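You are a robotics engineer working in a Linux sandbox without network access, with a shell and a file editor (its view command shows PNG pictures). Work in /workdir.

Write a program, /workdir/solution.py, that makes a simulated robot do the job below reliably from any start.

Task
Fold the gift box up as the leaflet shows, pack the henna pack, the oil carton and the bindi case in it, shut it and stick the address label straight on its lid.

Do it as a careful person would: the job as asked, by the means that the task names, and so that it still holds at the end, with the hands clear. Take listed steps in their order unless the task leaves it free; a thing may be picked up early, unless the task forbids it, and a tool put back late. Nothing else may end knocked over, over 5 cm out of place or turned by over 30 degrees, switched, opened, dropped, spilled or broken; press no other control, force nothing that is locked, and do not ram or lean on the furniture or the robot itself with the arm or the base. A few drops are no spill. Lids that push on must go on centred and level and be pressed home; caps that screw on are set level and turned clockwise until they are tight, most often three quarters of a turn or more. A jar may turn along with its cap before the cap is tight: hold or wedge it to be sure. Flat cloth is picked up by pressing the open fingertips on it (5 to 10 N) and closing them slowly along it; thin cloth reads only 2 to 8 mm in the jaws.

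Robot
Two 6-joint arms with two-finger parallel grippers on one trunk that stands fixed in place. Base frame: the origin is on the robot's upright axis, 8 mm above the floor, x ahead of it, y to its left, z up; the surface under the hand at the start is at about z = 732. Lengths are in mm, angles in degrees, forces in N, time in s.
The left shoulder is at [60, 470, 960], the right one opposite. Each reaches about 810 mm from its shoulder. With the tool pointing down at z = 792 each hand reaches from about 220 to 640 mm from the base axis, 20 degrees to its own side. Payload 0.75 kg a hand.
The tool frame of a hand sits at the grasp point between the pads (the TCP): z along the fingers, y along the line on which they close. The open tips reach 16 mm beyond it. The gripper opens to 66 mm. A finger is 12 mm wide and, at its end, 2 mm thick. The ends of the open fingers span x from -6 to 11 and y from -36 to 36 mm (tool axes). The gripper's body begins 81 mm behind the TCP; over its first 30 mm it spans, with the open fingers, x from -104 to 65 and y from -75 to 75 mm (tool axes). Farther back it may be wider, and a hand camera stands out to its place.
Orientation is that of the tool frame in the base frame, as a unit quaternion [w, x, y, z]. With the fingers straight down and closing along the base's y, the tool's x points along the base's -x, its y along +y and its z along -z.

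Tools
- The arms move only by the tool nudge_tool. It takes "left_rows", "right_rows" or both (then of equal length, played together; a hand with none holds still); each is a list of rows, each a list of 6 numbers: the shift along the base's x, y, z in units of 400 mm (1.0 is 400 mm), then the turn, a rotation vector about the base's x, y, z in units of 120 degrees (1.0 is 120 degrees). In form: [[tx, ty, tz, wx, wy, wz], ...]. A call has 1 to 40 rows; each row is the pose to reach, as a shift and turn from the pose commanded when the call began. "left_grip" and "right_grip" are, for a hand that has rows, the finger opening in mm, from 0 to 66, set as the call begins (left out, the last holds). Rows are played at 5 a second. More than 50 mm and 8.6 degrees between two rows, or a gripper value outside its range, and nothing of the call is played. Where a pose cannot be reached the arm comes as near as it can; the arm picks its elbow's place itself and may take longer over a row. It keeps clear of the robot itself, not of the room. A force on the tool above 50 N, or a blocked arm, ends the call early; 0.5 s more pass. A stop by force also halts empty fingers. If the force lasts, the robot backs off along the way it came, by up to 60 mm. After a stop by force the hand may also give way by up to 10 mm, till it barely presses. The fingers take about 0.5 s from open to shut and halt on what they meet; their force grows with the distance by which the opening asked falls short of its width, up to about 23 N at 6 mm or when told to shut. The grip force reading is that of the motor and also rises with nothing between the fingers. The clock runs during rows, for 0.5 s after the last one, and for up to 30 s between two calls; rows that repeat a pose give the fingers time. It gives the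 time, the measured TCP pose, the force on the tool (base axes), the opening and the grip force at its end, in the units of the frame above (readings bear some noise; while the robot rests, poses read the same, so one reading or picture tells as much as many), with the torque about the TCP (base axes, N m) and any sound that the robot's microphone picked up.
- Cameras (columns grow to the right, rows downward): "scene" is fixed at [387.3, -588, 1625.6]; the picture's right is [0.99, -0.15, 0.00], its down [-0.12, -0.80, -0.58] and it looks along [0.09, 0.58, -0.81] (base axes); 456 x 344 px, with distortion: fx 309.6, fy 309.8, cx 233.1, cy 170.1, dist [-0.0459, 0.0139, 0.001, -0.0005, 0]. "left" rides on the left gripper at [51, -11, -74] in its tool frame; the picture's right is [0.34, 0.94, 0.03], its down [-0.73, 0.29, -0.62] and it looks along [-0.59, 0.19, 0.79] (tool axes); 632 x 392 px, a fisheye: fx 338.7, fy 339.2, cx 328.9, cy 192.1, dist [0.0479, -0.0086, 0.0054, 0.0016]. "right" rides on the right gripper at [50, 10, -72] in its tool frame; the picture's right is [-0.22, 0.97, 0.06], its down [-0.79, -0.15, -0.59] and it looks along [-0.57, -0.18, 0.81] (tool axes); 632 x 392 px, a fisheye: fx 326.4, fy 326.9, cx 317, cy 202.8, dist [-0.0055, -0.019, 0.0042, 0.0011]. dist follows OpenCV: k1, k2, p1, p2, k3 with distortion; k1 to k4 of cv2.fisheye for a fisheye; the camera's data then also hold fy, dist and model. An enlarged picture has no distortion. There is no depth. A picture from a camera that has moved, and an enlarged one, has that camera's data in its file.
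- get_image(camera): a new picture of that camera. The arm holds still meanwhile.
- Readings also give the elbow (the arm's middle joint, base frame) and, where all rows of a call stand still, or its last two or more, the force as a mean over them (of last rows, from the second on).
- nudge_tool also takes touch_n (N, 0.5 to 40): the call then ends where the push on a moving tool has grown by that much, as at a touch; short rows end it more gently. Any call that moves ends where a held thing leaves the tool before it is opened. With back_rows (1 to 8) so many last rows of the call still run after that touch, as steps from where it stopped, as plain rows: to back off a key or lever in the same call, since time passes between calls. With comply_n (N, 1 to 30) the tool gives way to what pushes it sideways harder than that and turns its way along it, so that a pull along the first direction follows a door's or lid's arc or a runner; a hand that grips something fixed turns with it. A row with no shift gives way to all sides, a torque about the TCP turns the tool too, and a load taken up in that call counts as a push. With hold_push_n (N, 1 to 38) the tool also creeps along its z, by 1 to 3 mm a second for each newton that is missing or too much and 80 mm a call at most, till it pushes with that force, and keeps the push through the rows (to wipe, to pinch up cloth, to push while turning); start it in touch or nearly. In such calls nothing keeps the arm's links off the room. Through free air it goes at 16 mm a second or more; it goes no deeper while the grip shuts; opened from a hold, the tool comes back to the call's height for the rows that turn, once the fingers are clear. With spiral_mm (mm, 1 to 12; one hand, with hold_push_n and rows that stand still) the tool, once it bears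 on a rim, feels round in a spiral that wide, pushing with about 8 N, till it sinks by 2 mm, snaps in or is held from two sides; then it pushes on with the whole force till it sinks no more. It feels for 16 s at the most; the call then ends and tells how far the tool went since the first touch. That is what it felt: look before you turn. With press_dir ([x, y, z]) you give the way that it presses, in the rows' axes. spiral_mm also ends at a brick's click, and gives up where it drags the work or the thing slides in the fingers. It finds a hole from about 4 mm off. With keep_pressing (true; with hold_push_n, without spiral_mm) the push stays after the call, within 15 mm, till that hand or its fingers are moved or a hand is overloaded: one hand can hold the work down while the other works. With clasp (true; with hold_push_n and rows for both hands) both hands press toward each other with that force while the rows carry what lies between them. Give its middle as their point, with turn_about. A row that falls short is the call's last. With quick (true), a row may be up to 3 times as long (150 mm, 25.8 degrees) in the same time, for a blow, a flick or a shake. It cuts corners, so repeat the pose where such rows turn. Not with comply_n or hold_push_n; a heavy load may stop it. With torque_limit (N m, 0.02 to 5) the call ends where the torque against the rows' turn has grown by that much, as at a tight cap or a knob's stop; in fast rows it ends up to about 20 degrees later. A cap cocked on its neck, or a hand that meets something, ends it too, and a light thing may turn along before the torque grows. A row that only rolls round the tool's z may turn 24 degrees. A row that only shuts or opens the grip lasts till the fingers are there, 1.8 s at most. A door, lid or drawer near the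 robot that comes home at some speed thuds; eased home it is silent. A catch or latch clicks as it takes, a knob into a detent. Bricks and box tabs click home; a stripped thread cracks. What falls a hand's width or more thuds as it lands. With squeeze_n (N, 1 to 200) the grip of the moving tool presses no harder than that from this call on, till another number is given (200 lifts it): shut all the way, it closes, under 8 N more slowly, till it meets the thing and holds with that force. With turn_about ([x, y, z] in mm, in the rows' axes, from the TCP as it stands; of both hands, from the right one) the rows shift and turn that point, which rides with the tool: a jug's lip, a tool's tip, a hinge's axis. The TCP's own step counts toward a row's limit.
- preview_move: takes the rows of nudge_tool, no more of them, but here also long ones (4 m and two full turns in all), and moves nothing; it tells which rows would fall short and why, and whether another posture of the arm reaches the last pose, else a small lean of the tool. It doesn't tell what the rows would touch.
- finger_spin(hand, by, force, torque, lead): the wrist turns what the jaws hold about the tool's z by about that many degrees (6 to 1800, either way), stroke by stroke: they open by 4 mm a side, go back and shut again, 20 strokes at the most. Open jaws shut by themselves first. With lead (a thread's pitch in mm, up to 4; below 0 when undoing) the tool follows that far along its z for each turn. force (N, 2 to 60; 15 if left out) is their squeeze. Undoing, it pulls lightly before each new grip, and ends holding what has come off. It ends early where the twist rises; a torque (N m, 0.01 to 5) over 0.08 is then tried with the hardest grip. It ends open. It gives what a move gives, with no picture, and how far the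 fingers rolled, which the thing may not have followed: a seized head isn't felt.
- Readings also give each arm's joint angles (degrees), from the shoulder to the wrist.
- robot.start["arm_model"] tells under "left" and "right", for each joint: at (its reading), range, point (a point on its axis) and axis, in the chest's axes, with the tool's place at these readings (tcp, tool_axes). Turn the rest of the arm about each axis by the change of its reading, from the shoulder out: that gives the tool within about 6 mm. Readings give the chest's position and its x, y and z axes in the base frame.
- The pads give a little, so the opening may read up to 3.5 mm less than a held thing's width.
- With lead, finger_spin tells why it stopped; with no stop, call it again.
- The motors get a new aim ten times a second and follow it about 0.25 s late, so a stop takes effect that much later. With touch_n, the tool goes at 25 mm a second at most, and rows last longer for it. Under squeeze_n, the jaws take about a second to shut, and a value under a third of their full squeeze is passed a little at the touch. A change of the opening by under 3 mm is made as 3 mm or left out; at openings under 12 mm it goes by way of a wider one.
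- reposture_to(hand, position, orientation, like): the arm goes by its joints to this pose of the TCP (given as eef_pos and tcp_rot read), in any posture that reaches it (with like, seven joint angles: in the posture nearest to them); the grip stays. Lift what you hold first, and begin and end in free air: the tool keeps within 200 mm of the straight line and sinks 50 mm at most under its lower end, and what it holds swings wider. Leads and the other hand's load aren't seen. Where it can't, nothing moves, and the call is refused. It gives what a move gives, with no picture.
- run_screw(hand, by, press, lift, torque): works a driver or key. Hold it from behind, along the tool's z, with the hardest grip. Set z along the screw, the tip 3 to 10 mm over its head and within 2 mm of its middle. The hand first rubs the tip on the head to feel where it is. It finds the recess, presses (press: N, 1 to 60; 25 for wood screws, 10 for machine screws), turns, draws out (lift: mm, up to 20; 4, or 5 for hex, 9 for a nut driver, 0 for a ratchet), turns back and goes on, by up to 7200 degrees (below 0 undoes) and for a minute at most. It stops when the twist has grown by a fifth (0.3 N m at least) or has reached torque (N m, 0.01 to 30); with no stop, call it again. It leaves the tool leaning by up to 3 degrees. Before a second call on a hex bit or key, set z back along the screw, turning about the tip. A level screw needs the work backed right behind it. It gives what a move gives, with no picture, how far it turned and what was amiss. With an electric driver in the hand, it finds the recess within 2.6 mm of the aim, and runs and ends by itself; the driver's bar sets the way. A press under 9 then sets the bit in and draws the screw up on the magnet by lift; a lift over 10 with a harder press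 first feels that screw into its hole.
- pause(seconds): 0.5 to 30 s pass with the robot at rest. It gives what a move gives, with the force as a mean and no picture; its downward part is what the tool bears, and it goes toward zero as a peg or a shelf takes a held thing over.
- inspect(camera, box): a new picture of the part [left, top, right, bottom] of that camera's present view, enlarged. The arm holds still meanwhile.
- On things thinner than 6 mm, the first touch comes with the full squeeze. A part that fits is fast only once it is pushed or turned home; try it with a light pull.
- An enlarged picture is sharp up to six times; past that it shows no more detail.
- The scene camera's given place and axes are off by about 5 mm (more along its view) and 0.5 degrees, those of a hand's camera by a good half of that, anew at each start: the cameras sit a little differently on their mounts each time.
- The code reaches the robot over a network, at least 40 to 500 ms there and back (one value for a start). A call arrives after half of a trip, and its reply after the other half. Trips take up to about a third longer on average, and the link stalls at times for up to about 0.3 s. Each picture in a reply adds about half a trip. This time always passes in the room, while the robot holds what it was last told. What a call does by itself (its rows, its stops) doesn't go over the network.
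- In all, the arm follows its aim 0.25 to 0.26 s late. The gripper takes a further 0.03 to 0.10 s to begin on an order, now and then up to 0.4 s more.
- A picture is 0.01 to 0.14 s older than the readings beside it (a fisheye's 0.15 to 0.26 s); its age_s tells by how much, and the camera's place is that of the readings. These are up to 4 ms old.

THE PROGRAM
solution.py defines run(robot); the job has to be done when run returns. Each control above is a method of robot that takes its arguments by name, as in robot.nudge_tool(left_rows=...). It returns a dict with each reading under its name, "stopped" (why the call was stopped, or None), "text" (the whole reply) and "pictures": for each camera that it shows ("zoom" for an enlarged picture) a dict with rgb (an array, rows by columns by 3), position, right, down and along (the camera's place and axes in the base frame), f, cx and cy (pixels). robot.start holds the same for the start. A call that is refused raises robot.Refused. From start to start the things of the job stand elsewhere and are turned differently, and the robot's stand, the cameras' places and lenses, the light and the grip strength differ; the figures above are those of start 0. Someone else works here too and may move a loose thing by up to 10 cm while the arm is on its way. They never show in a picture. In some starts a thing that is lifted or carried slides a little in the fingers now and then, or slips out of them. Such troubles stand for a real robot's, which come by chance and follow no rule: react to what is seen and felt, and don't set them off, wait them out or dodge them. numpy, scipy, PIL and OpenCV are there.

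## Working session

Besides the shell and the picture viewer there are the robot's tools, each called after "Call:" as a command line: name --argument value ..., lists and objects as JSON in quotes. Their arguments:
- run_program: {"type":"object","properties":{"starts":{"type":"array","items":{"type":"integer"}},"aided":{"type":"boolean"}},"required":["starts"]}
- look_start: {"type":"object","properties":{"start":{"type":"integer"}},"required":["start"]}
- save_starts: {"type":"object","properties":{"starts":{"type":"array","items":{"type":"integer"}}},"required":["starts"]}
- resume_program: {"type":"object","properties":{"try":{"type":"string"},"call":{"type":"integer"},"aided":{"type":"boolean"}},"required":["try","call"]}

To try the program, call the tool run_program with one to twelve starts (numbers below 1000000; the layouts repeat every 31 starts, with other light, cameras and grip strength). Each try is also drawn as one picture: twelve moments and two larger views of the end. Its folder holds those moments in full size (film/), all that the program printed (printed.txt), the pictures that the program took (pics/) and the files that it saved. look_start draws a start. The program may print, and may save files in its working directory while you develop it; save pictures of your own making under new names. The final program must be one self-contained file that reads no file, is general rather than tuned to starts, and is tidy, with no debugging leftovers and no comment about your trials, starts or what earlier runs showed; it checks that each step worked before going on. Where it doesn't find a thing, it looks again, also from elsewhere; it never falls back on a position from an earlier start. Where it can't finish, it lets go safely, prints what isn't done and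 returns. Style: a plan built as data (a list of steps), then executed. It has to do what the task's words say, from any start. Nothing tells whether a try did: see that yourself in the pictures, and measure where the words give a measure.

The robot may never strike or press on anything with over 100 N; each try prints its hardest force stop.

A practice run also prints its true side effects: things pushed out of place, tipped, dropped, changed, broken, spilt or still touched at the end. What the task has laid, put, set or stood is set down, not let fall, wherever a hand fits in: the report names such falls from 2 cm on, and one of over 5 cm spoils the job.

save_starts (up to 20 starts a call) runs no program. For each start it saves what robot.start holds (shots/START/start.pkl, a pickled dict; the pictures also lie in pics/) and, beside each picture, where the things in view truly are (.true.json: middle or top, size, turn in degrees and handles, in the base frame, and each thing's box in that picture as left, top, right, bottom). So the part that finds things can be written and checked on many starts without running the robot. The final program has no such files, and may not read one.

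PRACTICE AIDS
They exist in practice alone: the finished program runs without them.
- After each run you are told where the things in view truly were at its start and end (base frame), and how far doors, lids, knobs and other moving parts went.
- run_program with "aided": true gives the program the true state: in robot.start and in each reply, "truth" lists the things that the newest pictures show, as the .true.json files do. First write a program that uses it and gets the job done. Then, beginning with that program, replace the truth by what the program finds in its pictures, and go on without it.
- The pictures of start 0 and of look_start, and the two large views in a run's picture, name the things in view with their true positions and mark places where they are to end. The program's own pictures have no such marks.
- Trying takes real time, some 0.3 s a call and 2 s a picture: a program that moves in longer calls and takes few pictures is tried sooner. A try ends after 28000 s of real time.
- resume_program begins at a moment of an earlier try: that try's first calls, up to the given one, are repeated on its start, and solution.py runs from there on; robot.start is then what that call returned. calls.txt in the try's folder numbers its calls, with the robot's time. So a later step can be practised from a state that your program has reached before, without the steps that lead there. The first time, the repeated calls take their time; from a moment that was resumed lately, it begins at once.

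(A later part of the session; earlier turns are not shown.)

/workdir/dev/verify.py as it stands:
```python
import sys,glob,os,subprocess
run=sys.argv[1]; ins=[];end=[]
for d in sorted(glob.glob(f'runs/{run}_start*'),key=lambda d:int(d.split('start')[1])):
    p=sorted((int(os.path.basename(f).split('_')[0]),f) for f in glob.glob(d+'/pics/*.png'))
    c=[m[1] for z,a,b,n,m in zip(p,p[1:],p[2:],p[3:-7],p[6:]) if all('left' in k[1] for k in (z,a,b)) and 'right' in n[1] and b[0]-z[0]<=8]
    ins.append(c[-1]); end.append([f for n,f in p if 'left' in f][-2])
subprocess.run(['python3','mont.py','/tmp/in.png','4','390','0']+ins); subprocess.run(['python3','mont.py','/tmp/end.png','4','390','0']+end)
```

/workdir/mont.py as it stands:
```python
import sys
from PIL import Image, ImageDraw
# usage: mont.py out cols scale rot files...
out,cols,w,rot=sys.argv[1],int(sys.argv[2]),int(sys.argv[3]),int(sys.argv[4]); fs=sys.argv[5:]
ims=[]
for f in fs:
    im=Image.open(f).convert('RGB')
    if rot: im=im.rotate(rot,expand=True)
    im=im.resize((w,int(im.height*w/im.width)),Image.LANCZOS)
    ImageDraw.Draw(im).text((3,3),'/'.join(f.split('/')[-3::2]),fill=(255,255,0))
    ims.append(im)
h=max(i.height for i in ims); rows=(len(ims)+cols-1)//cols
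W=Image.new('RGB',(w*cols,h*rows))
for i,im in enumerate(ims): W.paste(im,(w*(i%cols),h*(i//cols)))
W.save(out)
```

```bash
cd /workdir && cmp solution.py dev/solution_157.py && echo same && python3 dev/verify.py 159; ls runs/159_start232 runs/159_start232/pics | tail -50; tail -40 runs/159_start232/printed.txt
```

```text
same
803_left.json
803_left.png
804_right.json
804_right.png
806_left.json
806_left.png
812_right.json
812_right.png
815_right.json
815_right.png
831_left.json
831_left.png
833_left.json
833_left.png
839_right.json
839_right.png
841_right.json
841_right.png
844_right.json
844_right.png
847_right.json
847_right.png
860_left.json
860_left.png
862_left.json
862_left.png
869_right.json
869_right.png
871_right.json
871_right.png
874_right.json
874_right.png
877_right.json
877_right.png
890_left.json
890_left.png
892_left.json
892_left.png
898_right.json
898_right.png
900_right.json
900_right.png
903_right.json
903_right.png
906_right.json
906_right.png
920_left.json
920_left.png
922_left.json
922_left.png
Trouble at 'peel the label off its feeder': a hand ran into something.
Trouble at 'peel the label off its feeder': a hand ran into something.
Trouble at 'peel the label off its feeder': a hand ran into something.
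Could not peel the label off its feeder: its check failed. Not done: peel the label off its feeder; stick the label on the lid.
```

```bash
cd /workdir && cat src/65_label.py; cat src/70_plan.py
```

```text
    # ------------------------------------------------------------ the label

    @staticmethod
    def hook(point, lean, width=66, angle=0):
        """The nearer fingertip under the label's end. Till the label has risen, the other finger must stay above the feeder."""
        depth = np.interp(angle, (25, 58), (min(10, 66 * sin(lean) - 3), 10))
        return at(point, attitude(lean, 0, -90), (2, -width / 2, -depth))

    def go_over_label(self):
        """Gives the frame of the feeder's edge, and the most that the robot's body lets the hand lean there."""
        edge = compose(self.find(LABEL).pose, (vec(-15, 0, 0), np.eye(3)))
        self.travel("right", self.placed("right", self.hook((-20, 0, 45), 9), edge), 105)
        for lean in (15, 12, 9, 7):
            hooking, pinching = self.hook((-34, 0, 0), lean), self.hook((-15, 0, 16), lean, 0, 58)
            if self.rig.would_reach("right", [self.placed("right", waypoint, edge) for waypoint in (hooking, pinching)]):
                return edge, lean
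        return edge, 5

    def nudge_feeder(self, edge, distance):
        """Ease the feeder away from the robot's body, with the open fingers astride its farther front corner.

        It goes in short strokes, with a push that grows while the fingers lag behind.
        """
        arm, side, done, push = self.arms["right"], np.copysign(1, yaw_of(edge)), 0.0, 8.0

        def spot(x, z, force=0.0):
            return at((x - 6, 50 * side, z), rz(28 * side) @ attitude(-6, 0, -90), (2, -33, 0), (force, 0, force / 5))

        self.move("right", [spot(-12, 45)], grip=66, dwell=2, frame=edge)
        self.move("right", [spot(-12, -14), spot(-2, -14)], 25, frame=edge)
        while done < distance - 3 and push < 34:
            aim = min(distance, done + 8)
            self.move("right", [spot(done, -14, push), spot(aim, -14, push)], 25, dwell=1, frame=edge)
            lag = (arm.goal[0] - arm.tip[0]) @ edge[1][:, 0]
            done, push = aim - lag, push + lag / 2
        self.move("right", [spot(done - 12, z) for z in (-14, 45)], 40, frame=edge)

    def peel_label(self):
        """Hook the label's free end upward with one fingertip, pinch it and peel it off the feeder.

        A push against its edge would buckle it off the feeder, so the fingertip starts short and reaches farther after each miss.
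        """
        self.rest(HANDS)
        hinge, (edge, lean) = Hinge((0, 0, 0), (-1, 0, 0)), self.go_over_label()
        if lean < 9 and self.feeder_leeway > 8:
            self.nudge_feeder(edge, self.feeder_leeway)
            before, (edge, lean) = edge, self.go_over_label()
            self.feeder_leeway -= np.linalg.norm(edge[0] - before[0])
        short = vec(np.interp(lean, (9, 15), (0, 3.5)) - 1.5 * self.peelings, 0, 0)
        arc = [self.hook(hinge.behind(a, 23 - a / 40, 0) - (1 - a / 58) * short, lean, 66, a) for a in sweep(0, 58)]
        self.move("right", [self.hook((-31, 0, z), lean) for z in (25, 1)], 60, dwell=1, frame=edge)
        self.move("right", arc, 25, dwell=1, frame=edge)
        for width, dwell in ((44, 0), (22, 0), (0, 4)):
            self.move("right", [self.hook(hinge.behind(58, 21.5, 0), lean, width, 58)], 55, width, dwell, edge)
        self.move("right", [self.hook(point, lean, 0, 58) for point in ((0, 0, 45), (15, 0, 75), (25, 0, 110))], 30, frame=edge)
        self.peelings += 1

    def holds_label(self):
        """Hold the label aslant over the lid, and see with the other hand's camera how it sits in the fingers."""
        self.things.pop(LABEL, None)
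        over = self.placed("right", at((0, 0, LID_HEIGHT + 58), attitude(42, 0, -90)))
        self.travel("right", over, 150)
        self.rig.move({"right": [over]}, dwell=1)
        guess = Block(LABEL, (apply(self.arms["right"].tip, (2, 0, 22.6)), self.box[1] @ ry(48)), USUAL_SIZES[LABEL])
        views = []
        for point, r in (((45, 105, 140), attitude(-12, 25, -105)), ((90, 85, 150), attitude(-12, 18, -130))):
            self.move("left", [at(point, r)], 150, grip=66, dwell=1)
            views.append(self.rig.look("left"))
        self.stand_by("left")
        label, shares = fit_block(views, guess, (4, 4, 0.01, 0.01, 4, 8, 0.01, 0.01, 0.01), (30, 20, 12, 8, 5, 4))
        log('  in hand', shares, apply(invert(guess.pose), label.pose[0]), turn_of(guess.pose[1].T @ label.pose[1]))  # DEV
        if shares.mean() > 0.42:
            self.things[LABEL] = label
        return LABEL in self.things

    def stick_label(self):
        """Set the label's far end on the lid, lay it down, pin that end, let go and press the rest on."""
        hinge, (centre, axes) = Hinge((LID_MIDDLE + 37, 0, LID_HEIGHT), (-1, 0, 0)), self.things[LABEL].pose
        pinch, r = self.unplaced("right", self.arms["right"].tip, (centre, axes))
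        r = ry(48) @ rz(atan2(r[1, 2], r[0, 2])) @ ry(-48) @ attitude(42, 0, -90)
        path = [hinge.behind(a, 39 - pinch[0] - (48 - a) / 20, 0) + (0, pinch[1], 0) for a in sweep(48, 8)]
        self.move("right", [at(point, r) for point in [path[0] + 8 * UP] + path], 30)
        pressing, edge = attitude(-10, 55, -90), (10, 0, 0)

        def press(x, above=0.0, force=0.0):
            return at((LID_MIDDLE + x, 0, LID_HEIGHT + above), pressing, edge, -force * UP)

        self.move("left", [at((25, 120, 130), pressing, edge), press(27, 10)], 140, grip=0)
        self.move("left", [press(27), press(27, 0, 7)], 30, dwell=2)
        self.move("right", [at(path[-1], r, (0, -5, 0))], 30, grip=10, dwell=2)
        self.move("right", [at(path[-1] + shift, r, (0, -5, 0)) for shift in ((-20, 0, 6), (-25, 20, 40))], 35)
        self.stand_by("right")
        for x in sweep(32, -32, 13):
            self.move("left", [press(x, 12), press(x), press(x, 0, 6), press(x, 0, 6), press(x), press(x, 12)], 40)

    def label_sits(self):
        """Whether the label is seen to lie straight in the middle of the lid."""
        self.survey({"lid": 91})
        self.rest("right")
        views = list(itertools.islice(self.look_round("left", apply(self.box, (LID_MIDDLE, 0, LID_HEIGHT)), 210), 2))
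        guess = search_block(views, LABEL, USUAL_SIZES[LABEL], self.box[0][2] + LID_HEIGHT, self.box[0], 60)
        label, shares = fit_block(views, guess, (4, 4, 1, 1, 2, 5, 0.01, 0.01, 0.01), (6, 4, 4))
        position, _ = pose = compose(invert(self.box), label.pose)
        log('  label', shares, position, yaw_of(pose))  # DEV
        return shares.mean() > 0.5 and np.hypot(position[0] - LID_MIDDLE, position[1]) < 15 and abs(wrap(yaw_of(pose), 180)) < 8


# ---------------------------------------------------------------- the plan

Step = collections.namedtuple("Step", "title action check tries needs", defaults=(3, None))


def make_plan(job):
    def find(name):
        return Step(f"find the {name}", lambda: job.find(name), lambda: name in job.things, 2)

    def place(title, needs):
        return Step(f"make room to {title}", lambda: job.make_room(needs), lambda: job.has_room(needs), 8)

    def fold(title, action, angle, slack, *panels, needs=None):
        return Step(title, action, lambda: job.stands(dict.fromkeys(panels, angle), slack), 5, needs)

    def ears(side):
        return fold(f"fold in the {side} ears", lambda: job.fold_ears(side), 96, 16, f"{side} back ear", f"{side} front ear")

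    def wings(title, *sides):
        return fold(title, lambda: job.crease_wing(sides), 93, 13, *(f"{side} wing" for side in sides), needs=FOR_SHUTTING)

    def pack(name, *slot):
        return Step(f"pack the {name}", lambda: job.pack(name, slot), lambda: job.packed(name), 5, FOR_PACKING)

    return [
        Step("find the flat box", job.calibrate, lambda: job.box is not None),
        find(BOARD),
        find(LABEL),
        place("fold", FOR_FOLDING),
        fold("raise the front wall", job.raise_front, 42, 25, "front"),
        fold("crease the front wall", job.crease_front, 84, 16, "front"),
        fold("raise the back wall", job.raise_back, 62, 22, "back"),
        fold("crease the back wall", job.crease_back, 84, 16, "back"),
        ears("left"),
        ears("right"),
        fold("square the front and back walls", job.square_walls, 86, 12, "front", "back"),
        fold("raise the right side wall", lambda: job.raise_side("right"), 48, 20, "right outer"),
        Step("roll in the right side wall", job.roll_right_side, lambda: job.side_locked("right")),
        place("fold the left side wall", FOR_LEFT_WALL),
        fold("raise the left side wall", lambda: job.raise_side("left"), 48, 20, "left outer"),
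        Step("roll in the left side wall", job.roll_left_side, lambda: job.side_locked("left")),
        fold("press the side walls home", lambda: job.pin_wall(HANDS), 90, 13, "left outer", "right outer"),
        place("pack", FOR_PACKING),
        pack(HENNA, 30, 0, -90, 28, 0),
        pack(OIL, -9, -32, -90, 11, 6),
        pack(BINDI, -19, 39, -180, -7, 12),
        Step("keep the oil carton clear of the lid's wing", job.clear_wing, job.wing_has_room),
        place("shut the lid", FOR_SHUTTING),
        fold("bend the lid's wings", job.bend_wings, 76, 15, "left wing", "right wing", needs=FOR_SHUTTING),
        wings("crease the lid's left wing", "left"),
        wings("crease the lid's other wing", "right", "left"),
        fold("bend the tuck flap", job.bend_flap, 56, 16, "flap", needs=FOR_SHUTTING),
        Step("shut the lid", job.shut_lid, job.is_shut, 2),
        Step("peel the label off its feeder", job.peel_label, job.holds_label, 4),
        Step("stick the label on the lid", job.stick_label, job.label_sits, 1),
    ]


def carry_out(job, step):
    for _ in range(step.tries):
        try:
            if step.needs and job.better_place(step.needs):
                job.make_room(step.needs)
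            step.action()
        except Failed as trouble:
            print(f"Trouble at '{step.title}': {trouble}.")
            log('TROUBLE', traceback.format_exc())  # DEV
            job.draw_back()
        if step.check():
            return
        log('CHECK FAILED', step.title)  # DEV
    raise Failed("its check failed")


def run(robot):
    job = Job(Rig(robot))
    plan = make_plan(job)
    try:
        while plan:
            carry_out(job, plan[0])
            plan.pop(0)
        print("The box is folded, packed, shut and labelled.")
    except (Failed, robot.Refused) as trouble:
        print(f"Could not {plan[0].title}: {trouble}. Not done: {'; '.join(step.title for step in plan)}.")
        with contextlib.suppress(Failed, robot.Refused):
            job.draw_back()
    if job.box:
        with contextlib.suppress(Failed, robot.Refused):
            job.rest(HANDS)
```

View /tmp/in.png

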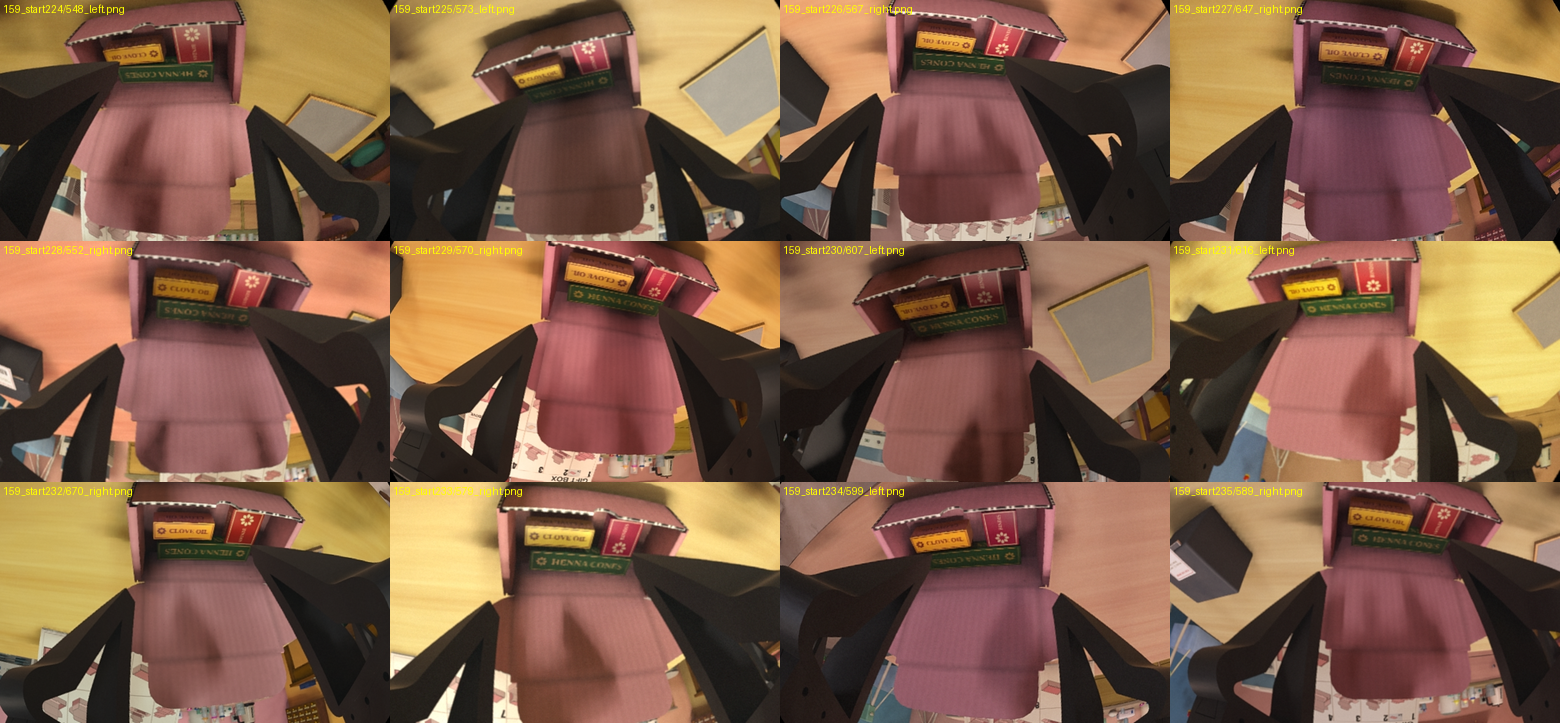

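View /tmp/end.png

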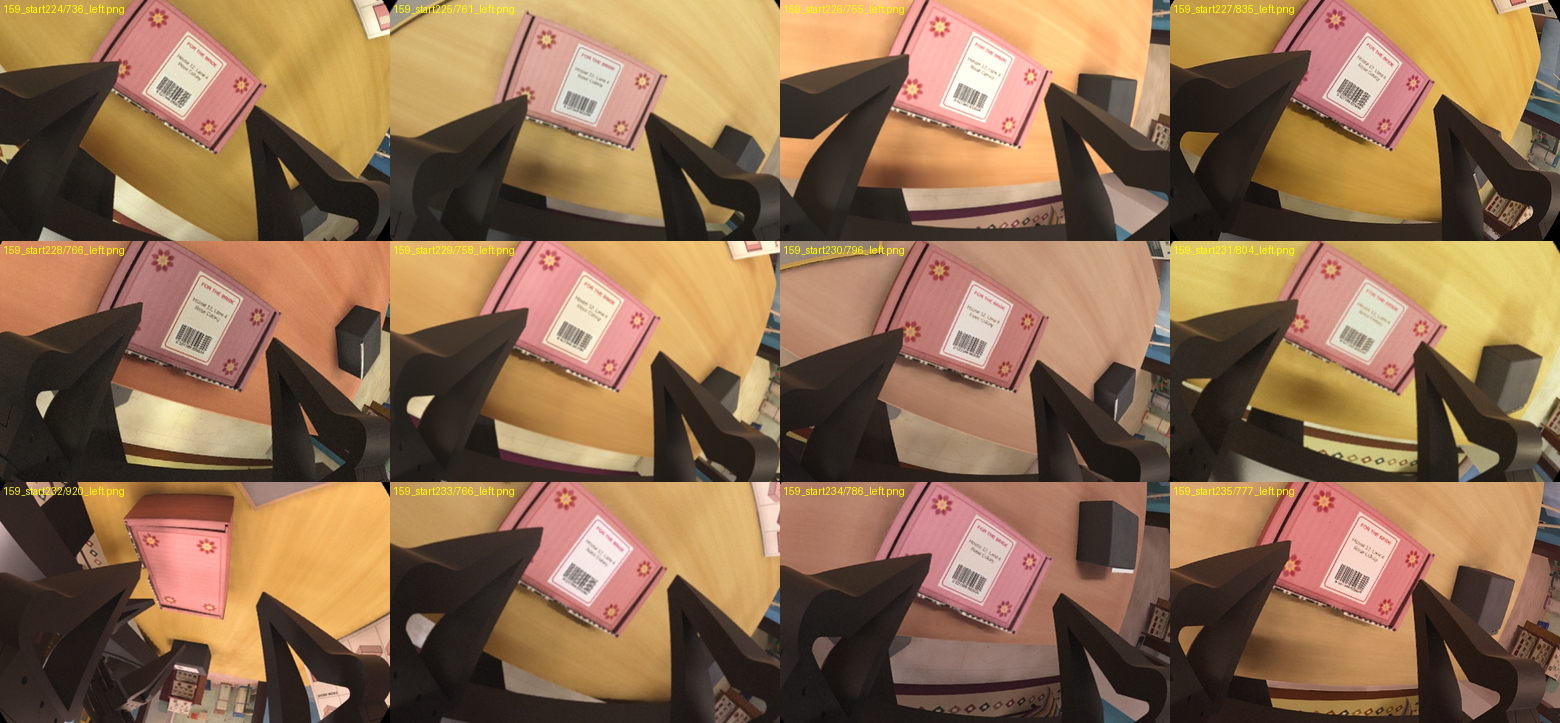

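```bash
cd /workdir && ls runs/159_start232; sed -n '795,835p' runs/159_start232/calls.txt | cut -c1-220; grep -n -i "stop" runs/159_start232/calls.txt | cut -c1-260; ls runs/159_start232/pics | grep png | tail -30 | tr '\n' ' '
```

```text
calls.txt
film
film.png
pics
printed.txt
solution.py
795 1902.8 s get_image
796 1905.0 s nudge_tool
797 1905.3 s get_image
798 1907.9 s nudge_tool
799 1913.2 s nudge_tool
800 1918.7 s nudge_tool
801 1919.9 s nudge_tool
802 1921.7 s nudge_tool
803 1922.0 s get_image
804 1924.2 s nudge_tool
805 1924.6 s get_image
806 1928.0 s nudge_tool
807 1929.1 s nudge_tool
808 1929.4 s get_image
809 1933.3 s nudge_tool
810 1934.4 s nudge_tool
811 1934.7 s get_image
812 1941.3 s nudge_tool
813 1941.6 s preview_move
814 1943.4 s nudge_tool
815 1944.7 s nudge_tool
816 1945.9 s nudge_tool
817 1947.8 s nudge_tool
818 1949.0 s nudge_tool
819 1950.2 s nudge_tool
820 1952.0 s nudge_tool
821 1957.5 s nudge_tool
822 1959.2 s nudge_tool
823 1963.6 s nudge_tool
824 1963.9 s get_image
825 1966.1 s nudge_tool
826 1966.4 s get_image
827 1969.1 s nudge_tool
828 1974.5 s nudge_tool
829 1980.1 s nudge_tool
830 1981.3 s nudge_tool
831 1983.2 s nudge_tool
832 1983.5 s get_image
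833 1985.6 s nudge_tool
834 1986.0 s get_image
835 1989.4 s nudge_tool
759_right.png 762_left.png 781_left.png 782_right.png 784_left.png 803_left.png 804_right.png 806_left.png 812_right.png 815_right.png 831_left.png 833_left.png 839_right.png 841_right.png 844_right.png 847_right.png 860_left.png 862_left.png 869_right.png 871_right.png 874_right.png 877_right.png 890_left.png 892_left.png 898_right.png 900_right.png 903_right.png 906_right.png 920_left.png 922_left.png 
```

```bash
cd /workdir/runs/159_start232/pics && python3 /workdir/mont.py /tmp/m232.png 3 520 0 812_right.png 815_right.png 831_left.png 839_right.png 841_right.png 844_right.png 869_right.png 898_right.png 903_right.png
```

```text
(no output)
```

View /tmp/m232.png

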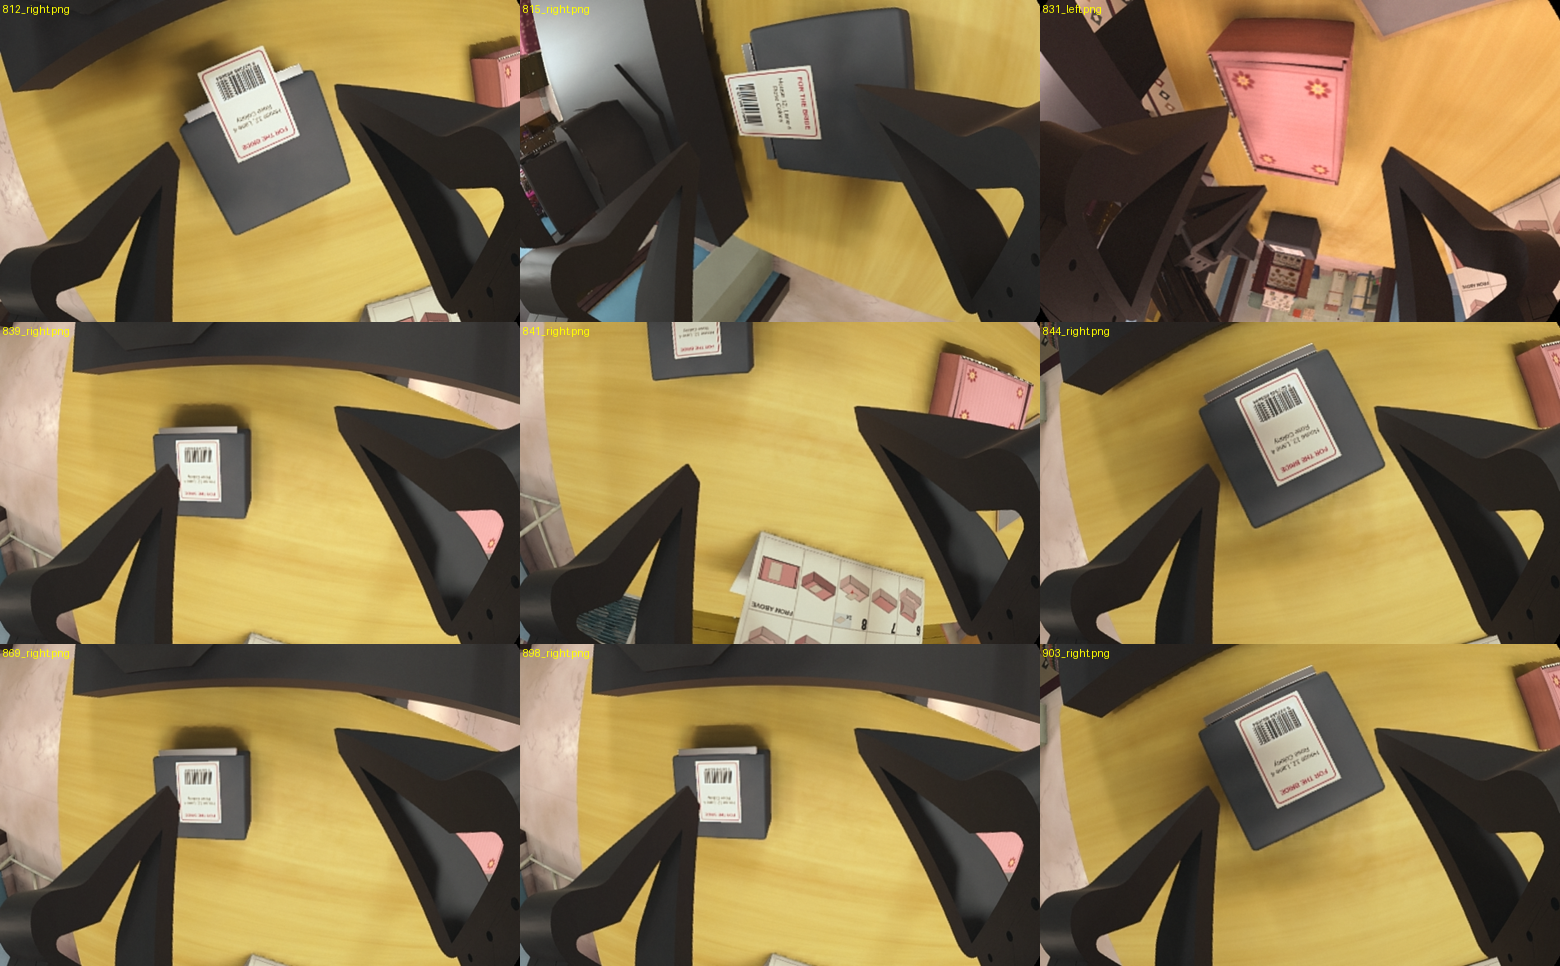

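```bash
cd /workdir && cmp solution.py runs/159_start232/solution.py && echo "same as last run" && python3 -m py_compile solution.py && echo compiles; wc -l solution.py; grep -n -E "^(import|from) " solution.py; grep -n -E "DEV|truth|open\(|pickle|imwrite|imread|\.save\(|np\.load|log\('" solution.py; grep -n "print(" solution.py
```

```text
same as last run
compiles
2029 solution.py
7:import collections
8:import contextlib
9:import copy
10:import functools
11:import itertools
12:import re
14:import cv2
15:import numpy as np
16:from scipy import ndimage as ndi
17:from scipy.optimize import least_squares
18:from scipy.spatial.transform import Rotation
2008:            print(f"Trouble at '{step.title}': {trouble}.")
2022:        print("The box is folded, packed, shut and labelled.")
2024:        print(f"Could not {plan[0].title}: {trouble}. Not done: {'; '.join(step.title for step in plan)}.")
```

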